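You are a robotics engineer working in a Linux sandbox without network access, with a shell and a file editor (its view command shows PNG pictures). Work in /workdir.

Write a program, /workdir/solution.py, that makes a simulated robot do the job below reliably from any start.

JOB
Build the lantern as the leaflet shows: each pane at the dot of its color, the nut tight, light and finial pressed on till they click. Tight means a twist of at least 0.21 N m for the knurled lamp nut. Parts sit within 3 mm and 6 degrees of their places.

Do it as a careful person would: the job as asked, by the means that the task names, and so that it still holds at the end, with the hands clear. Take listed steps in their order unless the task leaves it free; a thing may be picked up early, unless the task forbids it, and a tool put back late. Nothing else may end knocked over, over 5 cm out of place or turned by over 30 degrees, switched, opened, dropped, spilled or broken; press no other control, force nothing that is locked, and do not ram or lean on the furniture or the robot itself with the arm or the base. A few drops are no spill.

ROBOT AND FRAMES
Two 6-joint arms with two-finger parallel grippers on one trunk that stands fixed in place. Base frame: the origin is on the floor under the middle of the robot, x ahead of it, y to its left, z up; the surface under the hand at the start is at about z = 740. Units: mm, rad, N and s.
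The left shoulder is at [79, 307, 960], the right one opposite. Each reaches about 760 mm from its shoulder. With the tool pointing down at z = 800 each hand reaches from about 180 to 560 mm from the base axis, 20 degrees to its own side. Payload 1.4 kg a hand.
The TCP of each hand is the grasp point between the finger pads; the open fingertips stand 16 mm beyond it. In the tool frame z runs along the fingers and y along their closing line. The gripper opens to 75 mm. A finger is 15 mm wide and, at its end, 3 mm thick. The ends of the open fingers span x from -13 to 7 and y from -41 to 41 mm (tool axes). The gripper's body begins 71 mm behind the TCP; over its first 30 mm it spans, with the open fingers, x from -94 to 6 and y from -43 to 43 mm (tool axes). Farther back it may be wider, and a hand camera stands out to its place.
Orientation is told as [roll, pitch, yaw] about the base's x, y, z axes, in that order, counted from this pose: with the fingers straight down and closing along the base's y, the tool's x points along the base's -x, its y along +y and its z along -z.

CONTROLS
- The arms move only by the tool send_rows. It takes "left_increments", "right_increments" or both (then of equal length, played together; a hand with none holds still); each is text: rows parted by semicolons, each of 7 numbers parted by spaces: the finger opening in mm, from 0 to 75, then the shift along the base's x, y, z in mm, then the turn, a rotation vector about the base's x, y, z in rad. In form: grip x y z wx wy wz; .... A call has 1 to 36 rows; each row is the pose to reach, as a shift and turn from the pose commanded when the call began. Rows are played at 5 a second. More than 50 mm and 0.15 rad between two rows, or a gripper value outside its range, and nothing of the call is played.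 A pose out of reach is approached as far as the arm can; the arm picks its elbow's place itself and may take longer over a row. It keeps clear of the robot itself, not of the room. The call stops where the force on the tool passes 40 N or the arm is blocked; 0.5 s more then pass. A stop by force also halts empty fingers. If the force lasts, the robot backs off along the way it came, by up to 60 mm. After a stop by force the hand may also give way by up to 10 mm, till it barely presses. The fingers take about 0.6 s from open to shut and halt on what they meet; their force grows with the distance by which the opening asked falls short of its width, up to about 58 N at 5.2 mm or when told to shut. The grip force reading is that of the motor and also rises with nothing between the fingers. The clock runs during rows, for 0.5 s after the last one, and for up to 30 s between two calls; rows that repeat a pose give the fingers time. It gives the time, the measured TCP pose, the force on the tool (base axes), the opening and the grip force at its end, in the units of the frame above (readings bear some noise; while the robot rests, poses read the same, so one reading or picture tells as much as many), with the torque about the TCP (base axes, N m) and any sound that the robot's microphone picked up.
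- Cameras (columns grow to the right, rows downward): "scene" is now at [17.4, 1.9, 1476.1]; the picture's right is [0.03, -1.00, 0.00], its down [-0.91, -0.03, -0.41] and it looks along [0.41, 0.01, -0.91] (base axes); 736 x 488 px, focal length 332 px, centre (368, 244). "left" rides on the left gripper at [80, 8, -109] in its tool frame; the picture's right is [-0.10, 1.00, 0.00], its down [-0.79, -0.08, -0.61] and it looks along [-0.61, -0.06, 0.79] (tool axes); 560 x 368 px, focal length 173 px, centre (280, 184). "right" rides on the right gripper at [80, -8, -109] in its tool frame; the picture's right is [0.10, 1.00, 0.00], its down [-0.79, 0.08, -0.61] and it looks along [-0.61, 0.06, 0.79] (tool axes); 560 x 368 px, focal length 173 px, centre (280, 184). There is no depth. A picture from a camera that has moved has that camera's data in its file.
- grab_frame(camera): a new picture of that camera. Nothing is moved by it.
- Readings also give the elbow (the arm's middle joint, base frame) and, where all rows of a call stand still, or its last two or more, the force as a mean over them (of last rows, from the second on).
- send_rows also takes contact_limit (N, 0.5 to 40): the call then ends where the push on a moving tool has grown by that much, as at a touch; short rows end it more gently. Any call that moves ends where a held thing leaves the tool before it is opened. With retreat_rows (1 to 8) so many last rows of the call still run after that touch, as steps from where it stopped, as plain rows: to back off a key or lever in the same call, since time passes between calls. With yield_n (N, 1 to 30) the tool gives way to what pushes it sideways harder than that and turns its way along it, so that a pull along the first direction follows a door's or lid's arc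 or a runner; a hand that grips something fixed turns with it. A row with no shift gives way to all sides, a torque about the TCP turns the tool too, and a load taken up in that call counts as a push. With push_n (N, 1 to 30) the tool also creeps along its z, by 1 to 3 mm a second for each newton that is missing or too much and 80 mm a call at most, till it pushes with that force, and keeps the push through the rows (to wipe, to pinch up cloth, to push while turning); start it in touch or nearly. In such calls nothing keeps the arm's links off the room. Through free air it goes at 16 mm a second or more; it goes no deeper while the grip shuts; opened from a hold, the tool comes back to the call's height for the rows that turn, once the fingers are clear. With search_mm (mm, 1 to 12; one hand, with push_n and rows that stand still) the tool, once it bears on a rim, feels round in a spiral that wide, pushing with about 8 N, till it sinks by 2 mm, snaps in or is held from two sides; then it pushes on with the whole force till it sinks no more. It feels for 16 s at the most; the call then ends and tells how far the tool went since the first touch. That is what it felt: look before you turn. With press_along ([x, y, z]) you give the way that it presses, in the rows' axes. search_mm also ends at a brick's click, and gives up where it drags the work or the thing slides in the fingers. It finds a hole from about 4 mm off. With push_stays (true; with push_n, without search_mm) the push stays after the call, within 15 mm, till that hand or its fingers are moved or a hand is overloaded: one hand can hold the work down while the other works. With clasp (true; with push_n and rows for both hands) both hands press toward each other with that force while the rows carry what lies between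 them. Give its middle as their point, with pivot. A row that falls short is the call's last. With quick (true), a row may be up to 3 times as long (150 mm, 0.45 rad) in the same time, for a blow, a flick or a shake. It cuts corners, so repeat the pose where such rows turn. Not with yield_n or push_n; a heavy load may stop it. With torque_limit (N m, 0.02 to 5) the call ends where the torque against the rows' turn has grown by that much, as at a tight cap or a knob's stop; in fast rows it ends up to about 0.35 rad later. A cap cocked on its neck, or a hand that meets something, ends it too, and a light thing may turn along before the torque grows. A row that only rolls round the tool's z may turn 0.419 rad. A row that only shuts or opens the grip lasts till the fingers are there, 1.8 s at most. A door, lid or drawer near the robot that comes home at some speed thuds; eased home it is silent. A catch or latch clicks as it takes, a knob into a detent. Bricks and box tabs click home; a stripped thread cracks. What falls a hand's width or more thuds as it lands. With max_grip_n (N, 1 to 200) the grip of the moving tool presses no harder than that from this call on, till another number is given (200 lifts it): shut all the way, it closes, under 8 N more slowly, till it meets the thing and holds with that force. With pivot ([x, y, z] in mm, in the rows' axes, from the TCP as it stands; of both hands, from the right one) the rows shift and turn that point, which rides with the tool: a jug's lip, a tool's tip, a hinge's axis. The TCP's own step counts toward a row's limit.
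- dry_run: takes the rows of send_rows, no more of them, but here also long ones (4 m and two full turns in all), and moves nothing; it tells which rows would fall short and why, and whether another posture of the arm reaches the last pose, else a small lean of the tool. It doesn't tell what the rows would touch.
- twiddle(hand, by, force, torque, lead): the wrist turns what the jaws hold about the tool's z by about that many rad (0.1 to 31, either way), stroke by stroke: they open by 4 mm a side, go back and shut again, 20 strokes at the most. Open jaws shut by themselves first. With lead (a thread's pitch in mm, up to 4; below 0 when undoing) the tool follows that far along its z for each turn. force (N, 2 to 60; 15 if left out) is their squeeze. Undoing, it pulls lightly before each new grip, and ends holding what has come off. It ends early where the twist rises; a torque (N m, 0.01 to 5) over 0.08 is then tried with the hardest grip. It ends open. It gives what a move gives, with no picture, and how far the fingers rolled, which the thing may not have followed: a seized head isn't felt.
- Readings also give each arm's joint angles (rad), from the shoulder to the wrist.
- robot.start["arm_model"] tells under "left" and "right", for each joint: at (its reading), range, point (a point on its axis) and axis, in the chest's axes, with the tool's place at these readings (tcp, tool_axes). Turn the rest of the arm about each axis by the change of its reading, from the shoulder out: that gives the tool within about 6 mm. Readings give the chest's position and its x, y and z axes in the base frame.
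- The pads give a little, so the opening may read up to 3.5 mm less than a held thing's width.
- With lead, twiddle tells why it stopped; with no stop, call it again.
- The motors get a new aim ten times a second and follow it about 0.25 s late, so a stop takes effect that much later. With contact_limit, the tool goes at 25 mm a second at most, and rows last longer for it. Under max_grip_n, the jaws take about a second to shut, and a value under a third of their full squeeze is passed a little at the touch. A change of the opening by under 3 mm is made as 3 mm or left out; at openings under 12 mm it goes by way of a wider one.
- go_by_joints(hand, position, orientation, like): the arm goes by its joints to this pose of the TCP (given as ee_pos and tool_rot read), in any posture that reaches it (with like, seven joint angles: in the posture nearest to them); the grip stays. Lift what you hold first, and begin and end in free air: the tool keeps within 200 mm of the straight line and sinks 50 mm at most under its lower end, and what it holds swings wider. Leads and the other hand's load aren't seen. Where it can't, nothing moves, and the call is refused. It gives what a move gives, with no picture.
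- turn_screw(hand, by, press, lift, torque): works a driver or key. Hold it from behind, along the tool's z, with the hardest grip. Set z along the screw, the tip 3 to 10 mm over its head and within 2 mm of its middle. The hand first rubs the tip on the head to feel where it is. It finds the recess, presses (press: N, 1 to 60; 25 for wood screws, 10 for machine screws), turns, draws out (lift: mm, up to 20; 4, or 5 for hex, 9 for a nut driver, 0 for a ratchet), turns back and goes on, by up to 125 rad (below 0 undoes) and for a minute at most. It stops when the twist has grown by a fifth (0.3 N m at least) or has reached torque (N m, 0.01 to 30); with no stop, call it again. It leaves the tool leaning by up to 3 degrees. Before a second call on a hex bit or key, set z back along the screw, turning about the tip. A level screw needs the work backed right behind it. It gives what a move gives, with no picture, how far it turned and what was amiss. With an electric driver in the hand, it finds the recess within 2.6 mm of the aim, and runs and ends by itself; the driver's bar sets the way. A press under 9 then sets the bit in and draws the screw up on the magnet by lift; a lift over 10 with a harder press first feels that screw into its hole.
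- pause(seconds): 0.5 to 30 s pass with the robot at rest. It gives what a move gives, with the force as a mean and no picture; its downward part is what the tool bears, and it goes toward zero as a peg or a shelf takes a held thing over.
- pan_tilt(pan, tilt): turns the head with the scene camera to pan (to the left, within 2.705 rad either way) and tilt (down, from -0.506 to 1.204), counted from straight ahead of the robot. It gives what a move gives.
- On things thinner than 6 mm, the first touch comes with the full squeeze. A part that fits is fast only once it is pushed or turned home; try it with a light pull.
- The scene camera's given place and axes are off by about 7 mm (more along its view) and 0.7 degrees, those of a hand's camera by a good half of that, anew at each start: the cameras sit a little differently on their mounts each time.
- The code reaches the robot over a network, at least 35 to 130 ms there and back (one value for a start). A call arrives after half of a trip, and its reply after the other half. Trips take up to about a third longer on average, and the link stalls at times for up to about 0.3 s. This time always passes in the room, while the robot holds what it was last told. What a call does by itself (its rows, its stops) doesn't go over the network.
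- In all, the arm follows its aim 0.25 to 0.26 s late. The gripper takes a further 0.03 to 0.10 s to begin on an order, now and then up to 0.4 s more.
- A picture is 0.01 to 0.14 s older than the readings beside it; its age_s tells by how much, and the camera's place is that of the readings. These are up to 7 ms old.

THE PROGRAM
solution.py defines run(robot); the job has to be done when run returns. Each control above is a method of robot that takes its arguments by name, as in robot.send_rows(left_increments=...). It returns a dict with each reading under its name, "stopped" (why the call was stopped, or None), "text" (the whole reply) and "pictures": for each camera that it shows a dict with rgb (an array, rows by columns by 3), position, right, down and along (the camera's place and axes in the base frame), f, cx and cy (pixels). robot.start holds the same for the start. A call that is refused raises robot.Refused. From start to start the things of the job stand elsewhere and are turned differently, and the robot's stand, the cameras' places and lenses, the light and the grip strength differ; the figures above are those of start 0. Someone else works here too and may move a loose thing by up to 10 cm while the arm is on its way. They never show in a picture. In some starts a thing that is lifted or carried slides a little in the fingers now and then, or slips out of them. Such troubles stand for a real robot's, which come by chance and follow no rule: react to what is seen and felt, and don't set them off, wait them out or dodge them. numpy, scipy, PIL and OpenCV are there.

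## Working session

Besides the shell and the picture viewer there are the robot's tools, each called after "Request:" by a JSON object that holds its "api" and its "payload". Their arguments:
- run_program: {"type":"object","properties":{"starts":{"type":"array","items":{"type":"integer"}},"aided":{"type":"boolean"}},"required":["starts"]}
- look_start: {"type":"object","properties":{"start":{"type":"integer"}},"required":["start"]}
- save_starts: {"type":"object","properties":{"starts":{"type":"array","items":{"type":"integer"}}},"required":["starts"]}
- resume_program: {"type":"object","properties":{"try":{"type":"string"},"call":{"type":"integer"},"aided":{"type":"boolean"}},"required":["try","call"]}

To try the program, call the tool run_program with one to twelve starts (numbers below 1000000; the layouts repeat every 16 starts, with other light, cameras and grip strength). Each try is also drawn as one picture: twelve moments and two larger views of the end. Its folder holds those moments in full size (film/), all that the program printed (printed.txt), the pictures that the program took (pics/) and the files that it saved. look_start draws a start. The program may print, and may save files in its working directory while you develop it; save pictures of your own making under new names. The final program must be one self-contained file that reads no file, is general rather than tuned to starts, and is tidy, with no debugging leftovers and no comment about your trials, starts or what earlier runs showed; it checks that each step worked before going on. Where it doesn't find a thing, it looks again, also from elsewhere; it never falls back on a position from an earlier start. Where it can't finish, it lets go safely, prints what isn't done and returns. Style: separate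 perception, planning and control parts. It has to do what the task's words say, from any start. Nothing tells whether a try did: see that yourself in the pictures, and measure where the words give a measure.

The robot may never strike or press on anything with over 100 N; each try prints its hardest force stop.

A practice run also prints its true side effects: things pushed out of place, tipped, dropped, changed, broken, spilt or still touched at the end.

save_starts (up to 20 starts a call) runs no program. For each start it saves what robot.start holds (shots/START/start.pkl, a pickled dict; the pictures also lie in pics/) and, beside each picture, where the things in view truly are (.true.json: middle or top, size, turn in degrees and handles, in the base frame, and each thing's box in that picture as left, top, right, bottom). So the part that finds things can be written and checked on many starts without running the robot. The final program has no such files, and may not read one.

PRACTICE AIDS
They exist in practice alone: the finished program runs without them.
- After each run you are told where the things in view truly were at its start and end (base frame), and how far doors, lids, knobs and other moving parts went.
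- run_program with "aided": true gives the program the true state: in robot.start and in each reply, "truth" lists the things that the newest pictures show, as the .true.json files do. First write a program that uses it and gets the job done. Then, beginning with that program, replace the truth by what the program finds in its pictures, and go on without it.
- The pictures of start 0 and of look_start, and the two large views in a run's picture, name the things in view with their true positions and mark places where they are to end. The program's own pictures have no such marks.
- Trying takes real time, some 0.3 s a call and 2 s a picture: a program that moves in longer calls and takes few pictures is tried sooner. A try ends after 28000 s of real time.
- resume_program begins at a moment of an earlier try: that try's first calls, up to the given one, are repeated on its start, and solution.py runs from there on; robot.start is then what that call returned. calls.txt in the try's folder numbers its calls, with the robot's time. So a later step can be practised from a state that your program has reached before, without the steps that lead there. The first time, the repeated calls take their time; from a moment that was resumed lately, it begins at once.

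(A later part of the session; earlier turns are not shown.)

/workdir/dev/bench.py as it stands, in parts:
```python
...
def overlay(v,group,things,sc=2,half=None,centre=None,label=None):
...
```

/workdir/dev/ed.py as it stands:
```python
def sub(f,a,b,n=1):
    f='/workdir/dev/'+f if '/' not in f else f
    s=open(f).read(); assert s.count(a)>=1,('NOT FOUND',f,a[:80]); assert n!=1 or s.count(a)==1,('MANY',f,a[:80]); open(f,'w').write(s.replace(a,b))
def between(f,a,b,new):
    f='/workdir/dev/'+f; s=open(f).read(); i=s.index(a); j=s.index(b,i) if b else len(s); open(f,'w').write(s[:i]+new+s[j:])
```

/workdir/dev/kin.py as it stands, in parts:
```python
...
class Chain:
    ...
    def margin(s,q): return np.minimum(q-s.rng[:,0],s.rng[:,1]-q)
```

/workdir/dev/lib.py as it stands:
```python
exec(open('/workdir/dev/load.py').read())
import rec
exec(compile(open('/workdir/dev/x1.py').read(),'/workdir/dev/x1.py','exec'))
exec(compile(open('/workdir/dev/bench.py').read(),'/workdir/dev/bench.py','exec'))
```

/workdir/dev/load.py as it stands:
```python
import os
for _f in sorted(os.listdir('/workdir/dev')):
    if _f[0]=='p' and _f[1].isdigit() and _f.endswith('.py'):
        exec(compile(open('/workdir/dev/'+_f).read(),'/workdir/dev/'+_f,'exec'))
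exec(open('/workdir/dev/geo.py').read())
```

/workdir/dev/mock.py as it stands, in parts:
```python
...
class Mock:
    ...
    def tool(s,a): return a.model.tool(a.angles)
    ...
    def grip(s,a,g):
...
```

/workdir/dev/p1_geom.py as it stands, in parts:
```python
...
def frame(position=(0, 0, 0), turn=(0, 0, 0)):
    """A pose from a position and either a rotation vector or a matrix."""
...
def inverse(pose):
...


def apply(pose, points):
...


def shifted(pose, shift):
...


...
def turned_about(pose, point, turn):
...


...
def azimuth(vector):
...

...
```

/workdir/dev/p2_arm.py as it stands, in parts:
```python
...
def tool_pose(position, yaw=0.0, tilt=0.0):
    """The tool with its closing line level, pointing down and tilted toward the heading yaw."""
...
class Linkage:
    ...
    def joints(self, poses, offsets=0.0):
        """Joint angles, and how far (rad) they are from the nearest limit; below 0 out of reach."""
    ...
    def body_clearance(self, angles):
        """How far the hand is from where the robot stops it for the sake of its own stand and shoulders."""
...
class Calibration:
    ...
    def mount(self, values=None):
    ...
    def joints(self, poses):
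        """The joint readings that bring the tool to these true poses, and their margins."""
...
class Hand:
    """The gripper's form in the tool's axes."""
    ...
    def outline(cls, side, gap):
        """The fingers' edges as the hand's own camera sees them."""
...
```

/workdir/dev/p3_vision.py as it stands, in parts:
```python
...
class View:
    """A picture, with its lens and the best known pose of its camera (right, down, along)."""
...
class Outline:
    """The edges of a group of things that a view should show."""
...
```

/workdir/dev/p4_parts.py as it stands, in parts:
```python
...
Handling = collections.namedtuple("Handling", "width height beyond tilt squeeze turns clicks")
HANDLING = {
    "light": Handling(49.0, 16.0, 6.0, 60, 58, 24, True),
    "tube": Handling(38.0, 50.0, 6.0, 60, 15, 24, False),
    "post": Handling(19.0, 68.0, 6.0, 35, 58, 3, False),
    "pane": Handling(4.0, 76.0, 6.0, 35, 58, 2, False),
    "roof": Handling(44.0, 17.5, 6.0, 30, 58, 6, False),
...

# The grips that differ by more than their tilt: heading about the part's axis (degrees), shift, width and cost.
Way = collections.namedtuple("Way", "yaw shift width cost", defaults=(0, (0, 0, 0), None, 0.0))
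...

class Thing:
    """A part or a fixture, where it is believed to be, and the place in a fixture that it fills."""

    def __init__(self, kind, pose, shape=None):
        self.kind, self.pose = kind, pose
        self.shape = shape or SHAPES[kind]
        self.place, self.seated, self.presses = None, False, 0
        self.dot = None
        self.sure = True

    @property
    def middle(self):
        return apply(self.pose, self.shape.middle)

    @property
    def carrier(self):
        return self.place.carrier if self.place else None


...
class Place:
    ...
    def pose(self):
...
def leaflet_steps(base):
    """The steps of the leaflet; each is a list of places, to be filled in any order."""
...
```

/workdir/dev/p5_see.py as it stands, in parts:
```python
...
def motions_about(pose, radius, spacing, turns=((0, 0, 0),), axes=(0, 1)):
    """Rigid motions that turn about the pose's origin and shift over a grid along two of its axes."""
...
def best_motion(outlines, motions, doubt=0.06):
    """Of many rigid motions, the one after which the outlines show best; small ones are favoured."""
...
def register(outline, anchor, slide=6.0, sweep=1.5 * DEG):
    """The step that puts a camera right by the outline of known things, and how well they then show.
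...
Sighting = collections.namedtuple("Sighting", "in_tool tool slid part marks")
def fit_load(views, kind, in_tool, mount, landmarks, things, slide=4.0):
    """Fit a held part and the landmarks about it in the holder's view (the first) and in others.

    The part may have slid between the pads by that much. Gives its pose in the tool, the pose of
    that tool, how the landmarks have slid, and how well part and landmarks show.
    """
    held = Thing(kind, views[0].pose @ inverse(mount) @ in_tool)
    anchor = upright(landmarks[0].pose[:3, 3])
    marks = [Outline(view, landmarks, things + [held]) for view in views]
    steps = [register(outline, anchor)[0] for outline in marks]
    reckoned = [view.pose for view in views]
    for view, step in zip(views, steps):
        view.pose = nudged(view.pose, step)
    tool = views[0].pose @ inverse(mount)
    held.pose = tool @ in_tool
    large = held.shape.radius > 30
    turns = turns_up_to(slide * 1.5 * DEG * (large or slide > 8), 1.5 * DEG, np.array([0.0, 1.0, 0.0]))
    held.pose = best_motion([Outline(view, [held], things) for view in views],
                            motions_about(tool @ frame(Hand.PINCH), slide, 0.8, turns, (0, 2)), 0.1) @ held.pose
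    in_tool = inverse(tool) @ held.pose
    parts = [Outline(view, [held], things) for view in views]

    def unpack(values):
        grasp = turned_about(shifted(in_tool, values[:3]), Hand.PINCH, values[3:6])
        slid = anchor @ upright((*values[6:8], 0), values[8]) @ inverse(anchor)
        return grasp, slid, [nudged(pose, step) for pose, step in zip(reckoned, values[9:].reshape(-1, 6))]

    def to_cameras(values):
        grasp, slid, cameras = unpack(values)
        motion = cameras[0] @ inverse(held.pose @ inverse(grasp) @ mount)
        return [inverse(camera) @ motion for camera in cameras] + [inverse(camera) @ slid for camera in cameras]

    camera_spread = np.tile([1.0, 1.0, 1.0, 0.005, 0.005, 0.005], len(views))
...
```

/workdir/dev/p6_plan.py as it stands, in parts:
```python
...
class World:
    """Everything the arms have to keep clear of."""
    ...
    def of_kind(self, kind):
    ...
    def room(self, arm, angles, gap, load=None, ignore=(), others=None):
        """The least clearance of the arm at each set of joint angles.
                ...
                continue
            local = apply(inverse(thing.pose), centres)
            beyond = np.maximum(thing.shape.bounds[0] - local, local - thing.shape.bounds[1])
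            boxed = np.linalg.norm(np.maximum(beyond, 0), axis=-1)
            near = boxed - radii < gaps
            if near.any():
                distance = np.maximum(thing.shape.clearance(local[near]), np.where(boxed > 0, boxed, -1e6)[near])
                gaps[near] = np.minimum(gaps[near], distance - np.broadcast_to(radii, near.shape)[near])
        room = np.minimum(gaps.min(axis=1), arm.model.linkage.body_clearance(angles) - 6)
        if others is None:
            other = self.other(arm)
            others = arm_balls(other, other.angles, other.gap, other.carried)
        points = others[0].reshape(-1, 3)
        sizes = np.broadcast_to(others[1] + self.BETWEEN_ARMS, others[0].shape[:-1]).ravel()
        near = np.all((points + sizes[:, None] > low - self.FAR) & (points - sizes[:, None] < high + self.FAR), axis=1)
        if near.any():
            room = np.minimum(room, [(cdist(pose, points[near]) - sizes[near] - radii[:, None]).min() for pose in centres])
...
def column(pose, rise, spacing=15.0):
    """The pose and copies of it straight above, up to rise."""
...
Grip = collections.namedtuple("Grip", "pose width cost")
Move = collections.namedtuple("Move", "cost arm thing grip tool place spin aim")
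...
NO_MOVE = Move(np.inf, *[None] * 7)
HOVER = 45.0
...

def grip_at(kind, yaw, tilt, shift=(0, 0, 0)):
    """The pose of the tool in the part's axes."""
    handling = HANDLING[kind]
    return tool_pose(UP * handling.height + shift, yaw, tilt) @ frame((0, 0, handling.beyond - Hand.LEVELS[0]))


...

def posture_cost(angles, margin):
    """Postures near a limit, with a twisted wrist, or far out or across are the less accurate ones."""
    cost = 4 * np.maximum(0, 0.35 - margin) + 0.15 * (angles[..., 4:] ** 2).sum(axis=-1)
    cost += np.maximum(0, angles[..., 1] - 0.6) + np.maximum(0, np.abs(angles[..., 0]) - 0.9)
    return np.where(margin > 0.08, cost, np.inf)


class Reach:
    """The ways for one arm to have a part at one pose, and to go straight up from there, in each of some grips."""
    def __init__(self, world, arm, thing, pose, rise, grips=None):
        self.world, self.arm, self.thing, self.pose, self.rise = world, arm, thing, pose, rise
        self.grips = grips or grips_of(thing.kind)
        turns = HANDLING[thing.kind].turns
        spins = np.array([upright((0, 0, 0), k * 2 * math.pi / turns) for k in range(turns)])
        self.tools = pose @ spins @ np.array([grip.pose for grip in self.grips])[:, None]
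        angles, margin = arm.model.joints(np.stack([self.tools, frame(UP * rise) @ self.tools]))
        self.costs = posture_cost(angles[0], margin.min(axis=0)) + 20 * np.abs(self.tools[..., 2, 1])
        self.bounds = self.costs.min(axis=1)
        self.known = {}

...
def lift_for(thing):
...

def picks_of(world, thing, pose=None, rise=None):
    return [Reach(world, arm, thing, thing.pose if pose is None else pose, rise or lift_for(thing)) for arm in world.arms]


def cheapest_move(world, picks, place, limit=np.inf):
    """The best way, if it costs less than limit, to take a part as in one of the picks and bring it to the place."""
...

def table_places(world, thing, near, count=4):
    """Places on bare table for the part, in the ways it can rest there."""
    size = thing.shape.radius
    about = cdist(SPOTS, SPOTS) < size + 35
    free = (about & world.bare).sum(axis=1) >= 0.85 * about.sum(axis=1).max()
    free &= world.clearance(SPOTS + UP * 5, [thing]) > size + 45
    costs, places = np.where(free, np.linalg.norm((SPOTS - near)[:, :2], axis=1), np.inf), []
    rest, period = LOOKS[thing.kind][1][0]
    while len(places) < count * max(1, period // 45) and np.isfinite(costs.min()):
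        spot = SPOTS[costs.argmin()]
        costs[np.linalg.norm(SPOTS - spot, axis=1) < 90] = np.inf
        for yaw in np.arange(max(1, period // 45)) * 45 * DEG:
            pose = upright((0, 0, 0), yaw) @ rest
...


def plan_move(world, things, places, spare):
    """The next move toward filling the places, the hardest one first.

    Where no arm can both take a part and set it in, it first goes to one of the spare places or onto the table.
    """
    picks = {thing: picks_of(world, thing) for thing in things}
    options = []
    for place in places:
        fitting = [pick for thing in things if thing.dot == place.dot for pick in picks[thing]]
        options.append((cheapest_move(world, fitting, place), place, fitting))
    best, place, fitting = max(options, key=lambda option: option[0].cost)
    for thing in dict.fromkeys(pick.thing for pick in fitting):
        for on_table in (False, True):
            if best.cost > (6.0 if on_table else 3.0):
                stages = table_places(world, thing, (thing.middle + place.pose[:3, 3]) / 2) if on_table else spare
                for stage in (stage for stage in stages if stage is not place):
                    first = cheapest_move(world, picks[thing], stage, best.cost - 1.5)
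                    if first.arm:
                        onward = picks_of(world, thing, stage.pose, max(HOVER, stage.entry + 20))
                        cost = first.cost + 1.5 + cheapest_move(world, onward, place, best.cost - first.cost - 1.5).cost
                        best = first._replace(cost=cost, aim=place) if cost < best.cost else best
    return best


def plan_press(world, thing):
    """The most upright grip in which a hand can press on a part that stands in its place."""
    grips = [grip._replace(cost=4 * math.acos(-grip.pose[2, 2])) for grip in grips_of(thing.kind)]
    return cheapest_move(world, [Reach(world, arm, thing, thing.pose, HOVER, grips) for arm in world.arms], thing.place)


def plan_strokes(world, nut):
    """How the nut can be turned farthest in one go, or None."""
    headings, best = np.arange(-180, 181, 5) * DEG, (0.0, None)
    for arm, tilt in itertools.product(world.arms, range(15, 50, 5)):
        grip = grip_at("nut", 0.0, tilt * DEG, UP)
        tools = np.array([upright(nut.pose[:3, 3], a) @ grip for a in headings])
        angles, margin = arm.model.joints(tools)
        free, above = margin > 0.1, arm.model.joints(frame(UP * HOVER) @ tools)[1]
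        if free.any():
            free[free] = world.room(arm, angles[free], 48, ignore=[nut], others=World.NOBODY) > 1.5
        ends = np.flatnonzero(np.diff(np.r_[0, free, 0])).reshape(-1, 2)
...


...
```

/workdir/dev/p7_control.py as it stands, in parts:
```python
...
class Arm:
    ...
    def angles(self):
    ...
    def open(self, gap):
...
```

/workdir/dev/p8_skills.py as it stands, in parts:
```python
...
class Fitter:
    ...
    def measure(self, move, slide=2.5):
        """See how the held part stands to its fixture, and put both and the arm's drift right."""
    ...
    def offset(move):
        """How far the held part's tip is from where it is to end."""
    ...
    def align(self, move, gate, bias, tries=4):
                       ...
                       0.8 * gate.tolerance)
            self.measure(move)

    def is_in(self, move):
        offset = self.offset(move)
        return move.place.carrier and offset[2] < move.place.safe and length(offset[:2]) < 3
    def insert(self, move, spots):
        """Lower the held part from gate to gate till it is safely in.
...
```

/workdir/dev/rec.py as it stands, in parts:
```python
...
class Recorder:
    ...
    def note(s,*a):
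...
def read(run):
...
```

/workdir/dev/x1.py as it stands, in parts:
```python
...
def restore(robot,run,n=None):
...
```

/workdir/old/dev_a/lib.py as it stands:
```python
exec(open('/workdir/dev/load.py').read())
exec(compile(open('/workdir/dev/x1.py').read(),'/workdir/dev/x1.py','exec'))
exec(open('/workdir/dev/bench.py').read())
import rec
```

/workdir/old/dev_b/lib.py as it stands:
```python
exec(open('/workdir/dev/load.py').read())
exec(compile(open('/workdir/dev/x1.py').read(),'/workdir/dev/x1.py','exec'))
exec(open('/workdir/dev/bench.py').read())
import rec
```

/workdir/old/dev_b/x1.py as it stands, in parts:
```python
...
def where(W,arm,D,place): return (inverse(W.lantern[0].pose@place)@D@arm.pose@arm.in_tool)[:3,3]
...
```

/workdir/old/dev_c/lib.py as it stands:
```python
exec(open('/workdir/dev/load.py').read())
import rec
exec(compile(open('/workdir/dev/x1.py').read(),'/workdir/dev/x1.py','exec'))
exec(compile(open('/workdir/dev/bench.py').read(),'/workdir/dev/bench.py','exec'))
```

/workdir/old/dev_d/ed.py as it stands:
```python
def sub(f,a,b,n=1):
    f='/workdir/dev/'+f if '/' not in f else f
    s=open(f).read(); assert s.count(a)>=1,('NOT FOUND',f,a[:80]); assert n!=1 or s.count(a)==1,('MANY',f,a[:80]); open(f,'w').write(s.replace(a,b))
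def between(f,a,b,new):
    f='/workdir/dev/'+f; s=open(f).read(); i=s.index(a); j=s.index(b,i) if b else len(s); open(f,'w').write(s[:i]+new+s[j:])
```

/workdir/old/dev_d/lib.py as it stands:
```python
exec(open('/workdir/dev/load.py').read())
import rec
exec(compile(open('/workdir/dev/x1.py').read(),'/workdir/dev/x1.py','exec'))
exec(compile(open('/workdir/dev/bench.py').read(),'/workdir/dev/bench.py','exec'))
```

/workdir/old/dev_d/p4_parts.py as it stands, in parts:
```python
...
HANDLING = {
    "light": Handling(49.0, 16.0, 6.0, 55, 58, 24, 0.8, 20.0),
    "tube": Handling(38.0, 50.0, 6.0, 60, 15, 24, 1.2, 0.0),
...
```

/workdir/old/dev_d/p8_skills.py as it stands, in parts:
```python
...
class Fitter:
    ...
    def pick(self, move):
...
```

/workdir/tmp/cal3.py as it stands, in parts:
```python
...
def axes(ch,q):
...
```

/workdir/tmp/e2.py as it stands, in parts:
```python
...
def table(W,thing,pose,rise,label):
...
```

```bash
cd /workdir; grep -n -i "finial" runs/030_start0/trace.txt | cut -c1-200 | head -20; ls runs/030_start0 runs/030_start0/pics | tail -30; cat dev/bench.py | head -50
```

```text
13:[3] search finial [0.35, 0.22, 0.21, 0.16] [ 209.47 -334.33  748.  ]
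324:[276] search finial [0.59, 0.26, 0.21, 0.19] [ 208.33 -336.33  748.  ]
325:[276] TROUBLE no hand can bring a finial to its place
327:[277] TROUBLE no hand can bring a finial to its place
272_right.json
272_right.png
273_left.json
273_left.png
275_right.json
275_right.png
276_left.json
276_left.png
285_right.json
285_right.png
286_left.json
286_left.png
294_right.json
294_right.png
295_left.json
295_left.png
302_right.json
302_right.png
303_left.json
303_left.png
307_right.json
307_right.png
308_left.json
308_left.png
310_right.json
310_right.png
311_left.json
311_left.png
313_right.json
313_right.png
"""offline replay of measurements"""
def cases(run,tag='measure'):
    L=rec.read(run)
    for d in map(_loads,loads(rundir(run)+'/dumps.pkl')):
        if d['tag']!=tag: continue
        k=len(d['poses']); d['pics']=[list(L[d['n']-k+1+i][3]['pictures'].values())[0] for i in range(k)]; d['run']=run
        yield d
def scene(d):
    vs=[View(p) for p in d['pics']]
    for v,P,T,g,M,s in zip(vs,d['poses'],d['tools'],d['gaps'],d['mounts'],(d['side'],-d['side'])):
        v.pose=P.copy(); v.tool=T; v.blockers=[(Hand.shape(s,round(g)),inverse(M),1.5)]
    if len(vs)>1: vs[1].blockers.append((Hand.shape(d['side'],round(d['gaps'][0])),inverse(vs[1].pose)@vs[0].tool,2.0))
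    return vs
def overlay(v,group,things,sc=2,half=None,centre=None,label=None):
    im=cv2.resize(v.rgb[:,:,::-1].clip(0,255).astype(np.uint8),None,fx=sc,fy=sc,interpolation=cv2.INTER_CUBIC)
    for i,t in enumerate(group):
        for p in v.project(Outline(v,[t],things).points): cv2.circle(im,tuple(int(round(x)) for x in (p+0.5)*sc-0.5),1,(255,0,255) if i else (255,255,0),-1)
    if half:
        h=np.broadcast_to(half,2); c=np.clip(v.project(group[0].middle if centre is None else centre),h,v.size-h).astype(int); im=im[(c[1]-h[1])*sc:(c[1]+h[1])*sc,(c[0]-h[0])*sc:(c[0]+h[0])*sc].copy()
    im=im[::-1,::-1].copy() if v.focal<250 else im
    if label: cv2.putText(im,str(label),(3,14),0,0.5,(0,255,255),1)
    return im
class Done(BaseException): pass
class Replay:
    """feeds recorded replies; stops after call `until` or when the calls differ in kind"""
    class Refused(Exception): pass
    def __init__(s,run,until=10**6,n=0):
        s.L=rec.read(run); s.start=s.L[n][3]; s.n=n; s.until=until
    def __getattr__(s,name):
        def call(**kw):
            s.n+=1
            if s.n>s.until or s.n not in s.L or s.L[s.n][0]!=name: raise Done(s.n,name)
            return s.L[s.n][3]
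        return call
def replay(run,until,work=lambda job:(job.prepare(),job.build())):
    job=Job(Replay(run,until))
    try: work(job)
    except Done as e: print('replay ended',e)
    return job
```

```bash
cd /workdir; cat > tmp/a.py <<'EOF'
import sys; sys.path.insert(0,'/workdir/dev')
from lib import *
job=restore(None,'030_start0','trouble'); W=job.world; f=W.of_kind('finial')[0]; print(f.pose.round(2))
print(pickle.load(open('/workdir/tmp/layouts.pkl','rb'))[0]['finial'].round(2))
L=rec.read('030_start0'); p=list(L[276][3]['pictures'].values())[0]; v=View(p); print(v.pose[:3,3])
arm=[a for a in W.arms if a.name in L[276][3]['pictures']][0]
v.pose=arm.model.tool(arm.model.linkage.joints(v.told@inverse(arm.told_mount))[0])@arm.model.mount()
a=overlay(v,[f],[],6,45); b=overlay(v,[],[],6,45,f.middle)
cv2.imwrite('tmp/o.png',np.hstack([a,b]))
EOF
python tmp/a.py
```

```text
[[  -0.05   -0.43   -0.9   208.33]
 [   0.02   -0.9     0.43 -336.33]
 [  -1.     -0.      0.05  748.  ]
 [   0.      0.      0.      1.  ]]
[[   0.05    0.      1.    183.22]
 [   0.      1.      0.   -324.54]
 [  -1.      0.      0.05  747.21]
 [   0.      0.      0.      1.  ]]
[ 171.5 -266.1  934. ]
```

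View /workdir/tmp/o.png

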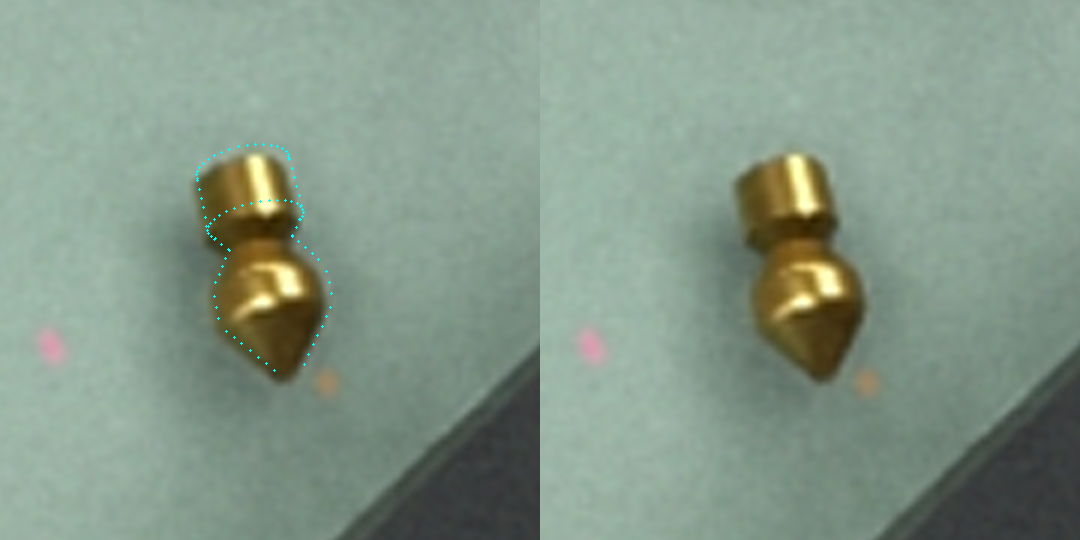

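```bash
cd /workdir; cat > tmp/a.py <<'EOF'
import sys; sys.path.insert(0,'/workdir/dev')
from lib import *
job=restore(None,'030_start0','trouble'); W=job.world; f=W.of_kind('finial')[0]
c=apply(f.pose,(0,0,19)); print(c,'axis az',azimuth(f.pose[:3,2])/DEG)
for arm in W.arms:
    print(arm.name,'rows: yaw; cols tilt -60..60 step 10; letters: r reach, s stand, b body guard, t things, number=room')
    for yaw in range(-180,180,15):
        row=[]
        for tilt in range(-60,70,10):
            T=tool_pose(c,yaw*DEG,tilt*DEG)@frame((0,0,4.5-16))
            a,m=arm.model.joints(column(T,45))
            if m.min()<0.03: row.append('  . '); continue
            bc=arm.model.linkage.body_clearance(a).min(); rm=W.room(arm,a[1:],40,ignore=[f],others=World.NOBODY).min()
            row.append('b%3.0f'%bc if bc<6 else 't%3.0f'%rm if rm<3 else '%4.0f'%rm)
        if any(x.strip()!='.' for x in row): print('%5d'%yaw,' '.join(row))
EOF
python tmp/a.py
```

```text
[ 191.228 -328.109  748.994] axis az 154.3118486531502
left rows: yaw; cols tilt -60..60 step 10; letters: r reach, s stand, b body guard, t things, number=room
 -120   .    .    .    .    .    .    .    .    .    .    .  b-23 b-16
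 -105   .    .    .    .    .    .    .    .    .    .  b-27 b-27 b-24
  -90   .    .    .    .    .    .    .    .    .    .  b-27 b-27 b-27
  -75   .    .    .    .    .    .    .    .    .    .  b-27 b-27 b-27
  -60   .    .    .    .    .    .    .    .    .    .  b-27 b-27 b-27
  -45   .    .    .    .    .    .    .    .    .    .    .  b-27 b-27
  -30   .    .    .    .    .    .    .    .    .    .    .    .  b-40
right rows: yaw; cols tilt -60..60 step 10; letters: r reach, s stand, b body guard, t things, number=room
 -165 b-40 b-40   .    .    .    .    .    .    .    .    .    .    . 
 -150 b-40 b-40 b-40   .    .    .    .    .    .    .    .    .    . 
 -135 b-27 b-32 b-40 b-27 b-27 b-27 b-27   .    .    .    .    .    . 
 -120 b-27 b-27 b-27 b-27 b-27 b-27 b-27 b-27   .    .    .    .    . 
 -105 b-27 b-27 b-27 b-27 b-27 b-27 b-27 b-27 b-27   .    .    .    . 
  -90 b-27 b-27 b-27 b-27 b-27 b-27 b-27 b-27 b-27 b-27   .    .    . 
  -75 b-19 b-20 b-20 b-20 b-23 b-27 b-27 b-27 b-27 b-27 b-27   .    . 
  -60 b-16 b-17 b-18 b-19 b-20 b-20 b-25 b-27 b-27   .    .  b-27   . 
  -45 b-10 b-12 b-13 b-14 b-14 b-15 b-17 b-26 b-27   .    .    .    . 
  -30 b -2 b -4 b -5 b -7 b -7 b -7 b -9 b-18   .    .    .    .    . 
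  -15 t-14 b  5 b  4 b  2 b  1 b -3 b-20 b-20   .    .    .    .    . 
    0 t-29    7    8    6    5 b -7 b-20 b-20   .    .    .    .    . 
   15 t-39 t  0 b  6 b  5 b  5 b -1 b-18 b-20   .    .    .    .    . 
   30 b -2 b -3 b -4 b -5 b -5 b -5 b -5 b-15 b-26   .    .    .  b-27
   45 b-10 b-11 b-12 b-13 b-14 b-14 b-17 b-25 b-27 b-27 b-27 b-27   . 
   60 b-16 b-17 b-18 b-19 b-20 b-20 b-27 b-27 b-27 b-27 b-27   .    . 
   75 b-19 b-20 b-21 b-24 b-27 b-27 b-27 b-27 b-27 b-27   .    .    . 
   90 b-27 b-27 b-27 b-27 b-27 b-27 b-27 b-27 b-27   .    .    .    . 
  105 b-40 b-40 b-39 b-27 b-27 b-27 b-27 b-27   .    .    .    .    . 
  120 b-40 b-40 b-40 b-27   .    .  b-27   .    .    .    .    .    . 
  135 b-40 b-40   .    .    .    .    .    .    .    .    .    .    . 
  150 b-40   .    .    .    .    .    .    .    .    .    .    .    . 
```

```bash
cd /workdir; PYTHONPATH=dev python - <<'EOF'
from ed import *
P4='p4_parts.py'; P5='p5_see.py'; P6='p6_plan.py'; P7='p7_control.py'; P8='p8_skills.py'; P9='p9_job.py'
sub(P4,'Handling(49.0, 16.0, 6.0, 60,','Handling(49.0, 16.0, 6.0, 55,')
between(P4,'# The grips that differ','class Thing','''# The grips that differ by more than their tilt: heading about the part's axis (degrees), shift, width, cost and skew.
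Way = collections.namedtuple("Way", "yaw shift width cost skew", defaults=(0, (0, 0, 0), None, 0.0, 0))
WAYS = {"light": [Way(shift=(-2.5, 0, 0))],
        "post": [Way(30), Way(90), Way(0, width=22, cost=3), Way(60, width=22, cost=3)],
        "pane": [Way(), Way(shift=(10, 0, 5), cost=0.3), Way(shift=(17, 0, 9), cost=0.9)],
        "roof": [Way(0), Way(20), Way(40)]}

# Grips that only serve to bring a lying part out of a corner.
ROUGH_WAYS = {"finial": [Way(shift=(0, 0, -14), width=16)] + [Way(skew=skew, cost=1) for skew in (-35, -18, 18, 35)]
              + [Way(shift=(0, 0, -4), width=30, cost=2, skew=90)],
              "post": [Way(yaw, (0, 0, z), skew=skew) for yaw in (30, 90) for z in (-55, 15) for skew in (-20, 0, 20)],
              "bead": [Way(skew=-25), Way(skew=25), Way(shift=(0, 0, -3.5), width=18, skew=90)],
              "tube": [Way(shift=(0, 0, -40)), Way(shift=(0, 0, -20), width=60, skew=90)]}


''')
between(P6,'def grip_at','def posture_cost','''def grip_at(kind, yaw, tilt, shift=(0, 0, 0), skew=0.0):
    """The pose of the tool in the part's axes."""
    handling = HANDLING[kind]
    return frame(UP * handling.height + shift, (skew, 0, 0)) @ tool_pose((0, 0, 0), yaw, tilt) \\
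        @ frame((0, 0, handling.beyond - Hand.LEVELS[0]))


@functools.lru_cache
def grips_of(kind, rough=False):
    handling = HANDLING[kind]
    return [Grip(grip_at(kind, way.yaw * DEG, tilt * DEG, way.shift, way.skew * DEG), way.width or handling.width,
                 way.cost + abs(tilt - (90 if rough else handling.tilt)) / 40)
            for way in (ROUGH_WAYS if rough else WAYS).get(kind, [Way()])
            for tilt in (range(40, 145, 10) if rough else range(-120, 125, 5))]


''')
sub(P6,'arm.model.linkage.body_clearance(angles) - 6)','arm.model.linkage.body_clearance(angles) - 1)')
sub(P6,'''def picks_of(world, thing, pose=None, rise=None):
    return [Reach(world, arm, thing, thing.pose if pose is None else pose, rise or lift_for(thing)) for arm in world.arms]''',
'''def picks_of(world, thing, grips=None):
    return [Reach(world, arm, thing, thing.pose, lift_for(thing), grips) for arm in world.arms]''')
between(P6,'    for thing in dict.fromkeys(pick.thing','def plan_press','''    for thing in dict.fromkeys(pick.thing for pick in fitting):
        for on_table, rough, worth in ((False, False, 3.0), (True, False, 6.0), (True, True, 30.0)):
            if best.cost > worth:
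                takes = picks_of(world, thing, grips_of(thing.kind, True)) if rough else picks[thing]
                stages = table_places(world, thing, (thing.middle + place.pose[:3, 3]) / 2) if on_table else spare
                for stage in (stage for stage in stages if stage is not place):
                    first = cheapest_move(world, takes, stage, best.cost - 1.5)
                    if first.arm:
                        onward = [Reach(world, arm, thing, stage.pose, max(HOVER, stage.entry + 20)) for arm in world.arms]
                        cost = first.cost + 1.5 + cheapest_move(world, onward, place, best.cost - first.cost - 1.5).cost
                        best = first._replace(cost=cost, aim=place) if cost < best.cost else best
    return best


''')
sub(P6,'cheapest_move(world, [Reach(world, arm, thing, thing.pose, HOVER, grips) for arm in world.arms], thing.place)','cheapest_move(world, picks_of(world, thing, grips), thing.place)')

# a part that is all but hidden is taken to be where it was
sub(P5,'''    steps = [register(outline, anchor)[0] for outline in marks]
''','''    steps, qualities = zip(*(register(outline, anchor) for outline in marks))
''')
sub(P5,'''    held.pose = best_motion([Outline(view, [held], things) for view in views],
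                            motions_about(tool @ frame(Hand.PINCH), slide, 0.8, turns, (0, 2)), 0.1) @ held.pose
''','''    parts = [Outline(view, [held], things) for view in views]
    if sum(len(outline.points) for outline in parts) < 20:
        return Sighting(in_tool, tool, np.eye(4), 1.0, min(qualities))
    held.pose = best_motion(parts, motions_about(tool @ frame(Hand.PINCH), slide, 0.8, turns, (0, 2)), 0.1) @ held.pose
''')
sub(P5,'''    The part may have slid between the pads by that much. Gives''','''    The part may have slid between the pads by that much; if it is hidden, it is taken not to have. Gives''')
sub(P8,'''            self.measure(move)
            height = self.offset(move)[2]
            note('at', self.offset(move))
''','''            if not self.is_in(move) or self.offset(move)[2] > 2.5:
                self.measure(move)
            height = self.offset(move)[2]
            note('at', self.offset(move))
''')
EOF
cat > tmp/a.py <<'EOF'
import sys; sys.path.insert(0,'/workdir/dev')
from lib import *
job=restore(None,'030_start0','trouble'); W=job.world; f=W.of_kind('finial')[0]
for t in W.things: t.presses=0
place=leaflet_steps(W.of_kind('base')[0])[-1][0]; P=f.pose.copy(); c=f.middle
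for a in range(0,360,30):
    f.pose=turned_about(P,c,UP*a*DEG); t0=time.time(); m=plan_move(W,[f],[place],[])
    print(round(azimuth(f.pose[:3,2])/DEG),'%.1fs'%(time.time()-t0),round(m.cost,1),m.arm and (m.arm.name,m.grip.width,round(m.grip.cost,2),m.place is place,m.place.pose[:3,3].round(),m.tool[:3,2].round(2)))
EOF
python tmp/a.py
```

```text
154 34.0s inf None
-176 5.4s 6.9 ('right', 18.0, 4.0, False, array([ 320., -285.,  748.]), array([-0.31, -0.02, -0.95]))
-146 31.7s inf None
-116 33.6s inf None
-86 27.5s inf None
-56 24.2s 6.6 ('right', 18.0, 1.75, False, array([ 209., -249.,  748.]), array([-0.44,  0.14, -0.89]))
-26 0.6s 2.8 ('right', 18.0, 0.38, True, array([370.,   4., 921.]), array([-0.66,  0.32, -0.68]))
4 0.2s 0.7 ('right', 18.0, 0.0, True, array([370.,   4., 921.]), array([-0.53, -0.04, -0.85]))
34 23.7s 4.8 ('right', 18.0, 1.5, False, array([ 209., -271.,  748.]), array([-0.29, -0.07, -0.96]))
64 34.9s inf None
94 23.1s 6.6 ('right', 30, 2.0, False, array([ 320., -315.,  748.]), array([-0.5 ,  0.01, -0.86]))
124 29.0s inf None
```

```bash
cd /workdir; cat > tmp/a.py <<'EOF'
import sys; sys.path.insert(0,'/workdir/dev')
from lib import *
job=restore(None,'030_start0','trouble'); W=job.world; f=W.of_kind('finial')[0]
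arm=W.arms[1]; G=grips_of('finial',True); R=Reach(W,arm,f,f.pose,45,G)
for i,g in enumerate(G):
    k=R.costs[i].argmin()
    if R.costs[i,k]<6:
        T=R.tools[i,k]; a=arm.model.joints(column(shifted(T,UP*4),41))[0]
        print(i//11,40+i%11*10,'cost %.1f'%R.costs[i,k],'lvl %.2f'%T[2,1],'yaw %.0f'%(azimuth(T[:3,1])/DEG-90),'bc',arm.model.linkage.body_clearance(a).round(0),'room',W.room(arm,a,40,ignore=[f],others=World.NOBODY).round(0)) if arm.model.linkage.body_clearance(a).min()>-4 else 0
print(arm.model.values[18:].round(3), arm.model.values[:6]/DEG)
EOF
python tmp/a.py; grep -n -i "guard\|stand" old/notes* NOTES* 2>/dev/null | head
```

```text
[-6.598 -1.155  0.782 -0.003 -0.007 -0.011] [-0.316 -0.335 -0.241 -1.873  1.427 -5.111]
```

```bash
cd /workdir; sed -i 's/if arm.model.linkage.body_clearance(a).min()>-4 else 0/if i%11>5 else 0/' tmp/a.py; python tmp/a.py
```

```text
4 100 cost 5.9 lvl 0.24 yaw -241 bc [-27. -27. -22. -20.] room [-28. -28. -23. -21.]
5 100 cost 1.1 lvl 0.05 yaw 64 bc [-19. -18. -18. -18.] room [-20. -19. -19. -19.]
5 110 cost 1.1 lvl 0.05 yaw 64 bc [-18. -18. -18. -17.] room [-19. -19. -19. -18.]
5 120 cost 1.1 lvl 0.05 yaw 64 bc [-17. -17. -17. -17.] room [-18. -18. -18. -18.]
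5 130 cost 1.1 lvl 0.05 yaw 64 bc [-19. -18. -18. -18.] room [-20. -19. -19. -19.]
5 140 cost 1.1 lvl 0.05 yaw 64 bc [-18. -18. -18. -17.] room [-19. -19. -19. -18.]
[-6.598 -1.155  0.782 -0.003 -0.007 -0.011] [-0.316 -0.335 -0.241 -1.873  1.427 -5.111]
```

```bash
cd /workdir; PYTHONPATH=dev python - <<'EOF'
from ed import *
P6='p6_plan.py'
sub(P6,"for tilt in (range(40, 145, 10) if rough else range(-120, 125, 5))]","for tilt in ([*range(-140, -30, 10), *range(40, 150, 10)] if rough else range(-120, 125, 5))]")
sub(P6,"way.cost + abs(tilt - (90 if rough else handling.tilt)) / 40)","way.cost + abs(abs(tilt) - 90 if rough else tilt - handling.tilt) / 40)")
sub(P6,'''        self.costs = posture_cost(angles[0], margin.min(axis=0)) + 20 * np.abs(self.tools[..., 2, 1])
''','''        slant = np.abs(self.tools[..., 2, 1])
        self.costs = posture_cost(angles[0], margin.min(axis=0)) + np.where(slant < 0.2, 20 * slant, np.inf)
''')
between(P6,'def picks_of','def table_places','''def reaches(world, thing, pose, rise, grips=None):
    return [Reach(world, arm, thing, pose, rise, grips) for arm in world.arms]


def cheapest_move(picks, puts, place, limit=np.inf):
    """The best way, if it costs less than limit, to take a part as in one of the picks and set it down as in the puts."""
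    puts = {put.arm: put for put in puts}
    costs = np.array([grip.cost for grip in picks[0].grips])
    bounds = np.array([costs + pick.bounds + puts[pick.arm].bounds for pick in picks])
    best = NO_MOVE._replace(cost=limit)
    for which, index in zip(*np.unravel_index(np.argsort(bounds, axis=None), bounds.shape)):
        if bounds[which, index] >= best.cost:
            break
        pick = picks[which]
        grip, (cost, tool) = pick.grips[index], puts[pick.arm].best(index)
        cost += grip.cost
        if cost + pick.bounds[index] < best.cost and cost + pick.best(index)[0] < best.cost:
            best = Move(cost + pick.best(index)[0], pick.arm, pick.thing, grip, pick.best(index)[1],
                        place, inverse(place.pose) @ tool @ inverse(grip.pose), place)
    return best if best.arm else NO_MOVE


''')
between(P6,'def plan_move','def plan_strokes','''def plan_move(world, things, places, spare):
    """The next move toward filling the places, the hardest one first.

    Where no arm can both take a part and set it in, it first goes to one of the spare places or onto the table.
    """
    picks = {thing: reaches(world, thing, thing.pose, lift_for(thing)) for thing in things}
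    options = []
    for place in places:
        fitting = [thing for thing in things if thing.dot == place.dot]
        puts = reaches(world, fitting[0], place.pose, place.entry + 25)
        options.append((cheapest_move([pick for thing in fitting for pick in picks[thing]], puts, place), place, puts, fitting))
    best, place, puts, fitting = max(options, key=lambda option: option[0].cost)
    for thing in fitting:
        for on_table, rough, worth in ((False, False, 3.0), (True, False, 6.0), (True, True, 30.0)):
            if best.cost > worth:
                stages = table_places(world, thing, (thing.middle + place.pose[:3, 3]) / 2) if on_table else spare
                takes = reaches(world, thing, thing.pose, lift_for(thing), grips_of(thing.kind, True)) if rough else picks[thing]
                best = staged_move(world, takes, [stage for stage in stages if stage is not place], puts, place, best)
    return best


def staged_move(world, picks, stages, puts, place, best):
    """The first of two moves that bring a part to its place by way of one of the stages, if they beat the best so far."""
    thing = picks[0].thing
    grips = [grip for index, grip in enumerate(picks[0].grips) if stages and any(
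        grip.cost + pick.bounds[index] < best.cost and pick.best(index)[1] is not None for pick in picks)]
    if grips:
        picks = reaches(world, thing, thing.pose, lift_for(thing), grips)
        for stage in stages:
            first = cheapest_move(picks, reaches(world, thing, stage.pose, stage.entry + 25, grips), stage, best.cost - 1.5)
            if first.arm:
                onward = reaches(world, thing, stage.pose, max(HOVER, stage.entry + 20))
                cost = first.cost + 1.5 + cheapest_move(onward, puts, place, best.cost - first.cost - 1.5).cost
                best = first._replace(cost=cost, aim=place) if cost < best.cost else best
    return best


def plan_press(world, thing):
    """The most upright grip in which a hand can press on a part that stands in its place."""
    grips = [grip._replace(cost=4 * math.acos(-grip.pose[2, 2])) for grip in grips_of(thing.kind)]
    ways = reaches(world, thing, thing.pose, HOVER, grips)
    return cheapest_move(ways, ways, thing.place)


''')
EOF
cat > tmp/a.py <<'EOF'
import sys; sys.path.insert(0,'/workdir/dev')
from lib import *
job=restore(None,'030_start0','trouble'); W=job.world; f=W.of_kind('finial')[0]
for t in W.things: t.presses=0
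place=leaflet_steps(W.of_kind('base')[0])[-1][0]; P=f.pose.copy(); c=f.middle
for a in range(0,360,30):
    f.pose=turned_about(P,c,UP*a*DEG); t0=time.time(); m=plan_move(W,[f],[place],[])
    print(round(azimuth(f.pose[:3,2])/DEG),'%.1fs'%(time.time()-t0),round(m.cost,1),m.arm and (m.arm.name,m.grip.width,round(m.grip.cost,2),m.place is place,m.place.pose[:3,3].round(),m.tool[:3,2].round(2)))
EOF
python tmp/a.py
```

```text
154 2.2s 3.6 ('right', 16, 0.25, False, array([ 320., -285.,  748.]), array([-0.2 ,  0.1 , -0.97]))
-176 0.8s 6.9 ('right', 18.0, 4.0, False, array([ 320., -285.,  748.]), array([-0.31, -0.02, -0.95]))
-146 1.7s 4.6 ('right', 16, 0.75, False, array([ 320., -315.,  748.]), array([-0.45, -0.31, -0.84]))
-116 1.1s inf None
-86 1.1s inf None
-56 1.4s 6.6 ('right', 18.0, 1.75, False, array([ 209., -249.,  748.]), array([-0.44,  0.14, -0.89]))
-26 0.4s 2.8 ('right', 18.0, 0.38, True, array([370.,   4., 921.]), array([-0.66,  0.32, -0.68]))
4 0.2s 0.7 ('right', 18.0, 0.0, True, array([370.,   4., 921.]), array([-0.53, -0.04, -0.85]))
34 1.8s 4.8 ('right', 18.0, 1.5, False, array([ 209., -271.,  748.]), array([-0.29, -0.07, -0.96]))
64 1.6s inf None
94 4.0s 6.6 ('right', 30, 2.0, False, array([ 320., -315.,  748.]), array([-0.5 ,  0.01, -0.86]))
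124 1.3s inf None
```

```bash
cd /workdir; grep -h TROUBLE runs/028_*/trace.txt runs/030_*/trace.txt | sed 's/^\[[0-9]*\] *//' | cut -c1-70 | sort | uniq -c; grep -n "TROUBLE\|search\|in place\|MOVE" runs/030_start2/trace.txt | cut -c1-150 | head -40; grep -h "^\[[0-9]*\] aim" runs/028_*/trace.txt runs/030_*/trace.txt | awk '{print $3, $4, $5}' | sort -k1,1 -k2,2n | awk '{if(n[$1]++<4) print}' | paste -sd';'
```

```text
      9 TROUBLE an arm was held up: out of reach
      1 TROUBLE an arm was held up: stopped in row 19 (right hand): the arm wa
      1 TROUBLE an arm was held up: stopped in row 4 (right hand): the force o
      1 TROUBLE an arm was held up: stopped in row 5 (left hand): the force on
      1 TROUBLE an arm was held up: stopped in row 5 (right hand): the force o
      2 TROUBLE no hand can bring a finial to its place
      3 TROUBLE the base is not where it was
     18 TROUBLE the bead does not go in
      2 TROUBLE the finial is nowhere to be seen
      3 TROUBLE the light does not go in
      4 TROUBLE the light is not where it was
      3 TROUBLE the tube is not home
      3 TROUBLE the tube is not where it was
4:[3] search base [0.68, 0.35, 0.31, 0.16] [422.57  18.44 764.  ]
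5:[3] search roof [0.68, 0.68, 0.62, 0.15] [328.37 289.97 740.  ]
6:[3] search post rack [0.55, 0.55, 0.39, 0.39] [517.2 223.7 740. ]
7:[3] search pane rack [0.44, 0.41, 0.27, 0.26] [ 459.1  -243.15  740.  ]
8:[3] search light [0.56, 0.19, 0.08, 0.03] [ 334.43 -169.19  740.  ]
9:[3] search tube [0.65, 0.03, 0.02, 0.01] [ 242.76 -223.12  740.  ]
10:[3] search cap [0.53, 0.1, 0.05, 0.03] [601.35  30.49 740.  ]
11:[3] search nut [0.62, 0.17, 0.06, 0.06] [250.55  25.79 740.  ]
12:[3] search bead [0.49] [ 375.24 -403.37  740.  ]
13:[3] search finial [0.38, 0.28, 0.21, 0.15] [ 307.26 -271.07  748.  ]
55:[43] MOVE light left 1.78 tilt 55.0 from [ 334.43 -169.19  740.  ] to [423.31  18.48 764.  ]  clock 67.7
161:[131] MOVE tube left 2.03 tilt 60.0 from [ 242.76 -223.12  740.  ] to [423.66  15.46 780.  ]  clock 214.3
204:[170] TROUBLE the tube is not where it was
207:[173] in place? 0.0 [  0.    0.  152.5]
208:[173] search tube [0.36, 0.18, 0.18, 0.14] [547.13  63.52 759.  ]
209:[173] MOVE tube left 10.8 tilt 60.0 from [547.13  63.52 759.  ] to [423.57  15.81 780.  ]  clock 290.4
213:[175] TROUBLE the tube is not where it was
bead 0.37 [115];bead 0.42 [112];bead 0.46 [109];bead 0.47 [115];finial 0.38 [83];finial 0.39 [83];finial 0.4 [83];finial 0.4 [88];light 0.0 [0];light 0.0 [0];light 0.0 [0];light 0.28 [136];tube 0.23 [132];tube 0.38 [132];tube 0.42 [132];tube 0.44 [81]
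```

```bash
cd /workdir; sed -n 190,216p runs/030_start2/trace.txt | cut -c1-200; grep -l "aim light 0.0 \|aim light 0.28\|finial is nowhere" runs/028_*/trace.txt runs/030_*/trace.txt; grep -h -B3 -A3 "aim light 0.28" runs/0[23][08]_*/trace.txt | cut -c1-170;  grep -h -B16 -m1 "finial is nowhere" runs/0[23][08]_*/trace.txt | cut -c1-130
```

```text
[158] align [ 0.62  1.18 -0.18] [ 1.32  0.46 -0.18]
[159]    settle [ 0.77 -0.34  0.9 ]
[161]    fit [0.67 0.67 0.56 0.76] [ 66  73  32 359] sd [0.19 0.22 0.43]
[161]   measure 0.69 0.56 slid [-0.03  0.21  0.  ] dG [-0.36  0.19  0.36 -0.   -0.01  0.  ] drift [1.03 0.58 0.51]
[161] align [ 0.94 -1.16  0.89] [-0.84 -0.86 -0.05]
[162]      B 16 [  1.09  -0.56 -50.26  -0.     0.     0.  ] F [-0.2  0.7  3.1] T [ 0.09 -0.02  0.05] gap 36.7/15 
[163]      B 16 [  1.3   -0.79 -99.97  -0.     0.    -0.  ] F [-0.2  0.6  3.3] T [ 0.08 -0.02  0.05] gap 36.7/14 
[164]      B 16 [   3.19   -3.43 -148.84   -0.01   -0.     -0.  ] F [0.3 0.7 3.7] T [0.15 0.04 0.06] gap 36.7/14 
[165]      B 2 [   3.6    -5.77 -149.42   -0.02   -0.01   -0.01] F [-0.6  1.5  6.6] T [0.19 0.18 0.  ] gap 36.7/14 
[165] LOWER B want 155.89 went [   3.6    -5.77 -149.42   -0.02   -0.01   -0.01] time 12.5
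[167]    fit [0.61 0.7  0.67 0.73] [ 56  62 226 252] sd [0.22 0.21 0.28]
[167]   measure 0.68 0.67 slid [ 0.38 -0.13 -0.  ] dG [ 1.26  0.12 -1.84 -0.    0.04  0.  ] drift [0.9  0.18 0.71]
[167] AT tube B [ 4.28 -6.43  6.6 ]
[170] seat tube False 2 0.19 [ 0.23  0.05 11.68 -0.01 -0.   -0.  ]
[170] TROUBLE the tube is not where it was
[170] checkpoint
[171]   go [('left', 2, 18), ('right', 1, 8)]
[173] in place? 0.0 [  0.    0.  152.5]
[173] search tube [0.36, 0.18, 0.18, 0.14] [547.13  63.52 759.  ]
[173] MOVE tube left 10.8 tilt 60.0 from [547.13  63.52 759.  ] to [423.57  15.81 780.  ]  clock 290.4
[173] checkpoint
[173]   go [('right', 1, 15), ('left', 2, 25)]
[175] aim tube 0.23 [132] [16.23 -1.99 -0.86  0.    0.    0.23]
[175] TROUBLE the tube is not where it was
[175] checkpoint
[175] Traceback (most recent call last):
  File "solution.py", line 49, in run
runs/028_start11/trace.txt
runs/028_start4/trace.txt
runs/028_start9/trace.txt
[134] checkpoint
[134]   go [('right', 2, 28)]
[136] aim light 0.44 [136] [-0.48  3.62  1.43  0.    0.   -0.  ]
[138] aim light 0.28 [136] [ 0.18  1.52 -0.22 -0.    0.   -0.  ]
[138] TROUBLE the light is not where it was
[138] checkpoint
[139]   go [('right', 2, 22)]
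[277] sank [ 0.47 -0.44  5.3 ] F [ 3.4 -3.2  2. ] T [ 0.14  0.02 -0.02] gap 22.6/57 
[280] seat bead False 2 0.39 [-1.21  1.06  0.15 -0.01 -0.   -0.  ]
[280]   go [('left', 1, 16), ('right', 1, 17)]
[283] search finial [0.45, 0.43, 0.23, 0.23] [ 308.72 -442.36  748.  ]
[283]   go [('right', 1, 9)]
[285] search finial [0.29, 0.29, 0.16, 0.15] [ 309.53 -444.26  748.  ]
[285]   go [('left', 1, 11)]
[287] search finial [0.14, 0.14, 0.13, 0.1] [389.05 534.89 748.  ]
[287]   go [('right', 2, 8)]
[289] search finial [0.28, 0.13, 0.12, 0.12] [ 290.01 -429.65  748.  ]
[289]   go [('right', 1, 14)]
[291] search finial [0.13, 0.07, 0.06, 0.03] [ 460.22 -176.75  748.  ]
[291]   go [('left', 1, 7)]
[293] search finial [0.11, 0.1, 0.1, 0.1] [311.8  539.37 748.  ]
[293]   go [('right', 1, 2)]
[295] search finial [0.12, 0.06, 0.05, 0.03] [ 460.29 -177.32  748.  ]
[295] TROUBLE the finial is nowhere to be seen
```

```bash
cd /workdir; cat dev/rec.py dev/lib.py; ls runs/030_start2; cat runs/030_start2/printed.txt | tail -5; df -h . | tail -1; du -sh runs
```

```text
"""dev: recording proxy"""
import pickle,time,numpy as np
class Recorder:
    def __init__(s,robot,n=0):
        s.robot=robot; s.start=robot.start; s.Refused=robot.Refused; s.n=n; s.f=open('log.pkl','wb'); s.t=open('trace.txt','w',buffering=1); s.last=robot.start; s.t0=time.time()
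        pickle.dump(('start',n,{},robot.start),s.f)
    def note(s,*a):
        print('[%d]'%s.n,*a,file=s.t)
    def __getattr__(s,name):
        def call(**kw):
            s.n+=1
            try: r=getattr(s.robot,name)(**kw)
            except s.Refused as e:
                s.note('REFUSED',name,e); raise
            pickle.dump((name,s.n,kw,r),s.f); s.f.flush()
            if 'clock' in r: s.last=r
            if r.get('stopped'): s.note('stopped:',r['stopped'])
            for l in r.get('text','').split('\n'):
                if 'sound' in l or 'heard' in l: s.note(l)
            return r
        return call
def read(run):
    import glob
    f=open((glob.glob(f'/workdir/runs/{run}/log.pkl') or glob.glob(f'/workdir/runs/{run}*/log.pkl'))[0],'rb'); L={}
    while True:
        try: e=pickle.load(f)
        except Exception: return L
        L[e[1]]=e
exec(open('/workdir/dev/load.py').read())
import rec
exec(compile(open('/workdir/dev/x1.py').read(),'/workdir/dev/x1.py','exec'))
exec(compile(open('/workdir/dev/bench.py').read(),'/workdir/dev/bench.py','exec'))
calls.txt
cks.pkl
dumps.pkl
film
film.png
log.pkl
pics
printed.txt
solution.py
trace.txt
done: light
trouble: the tube is not where it was
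trouble: the tube is not where it was
not done: tube, bead, finial, tightening the nut
/dev/vda        252G  5.1G   77G   7% /
3.3G	runs
```

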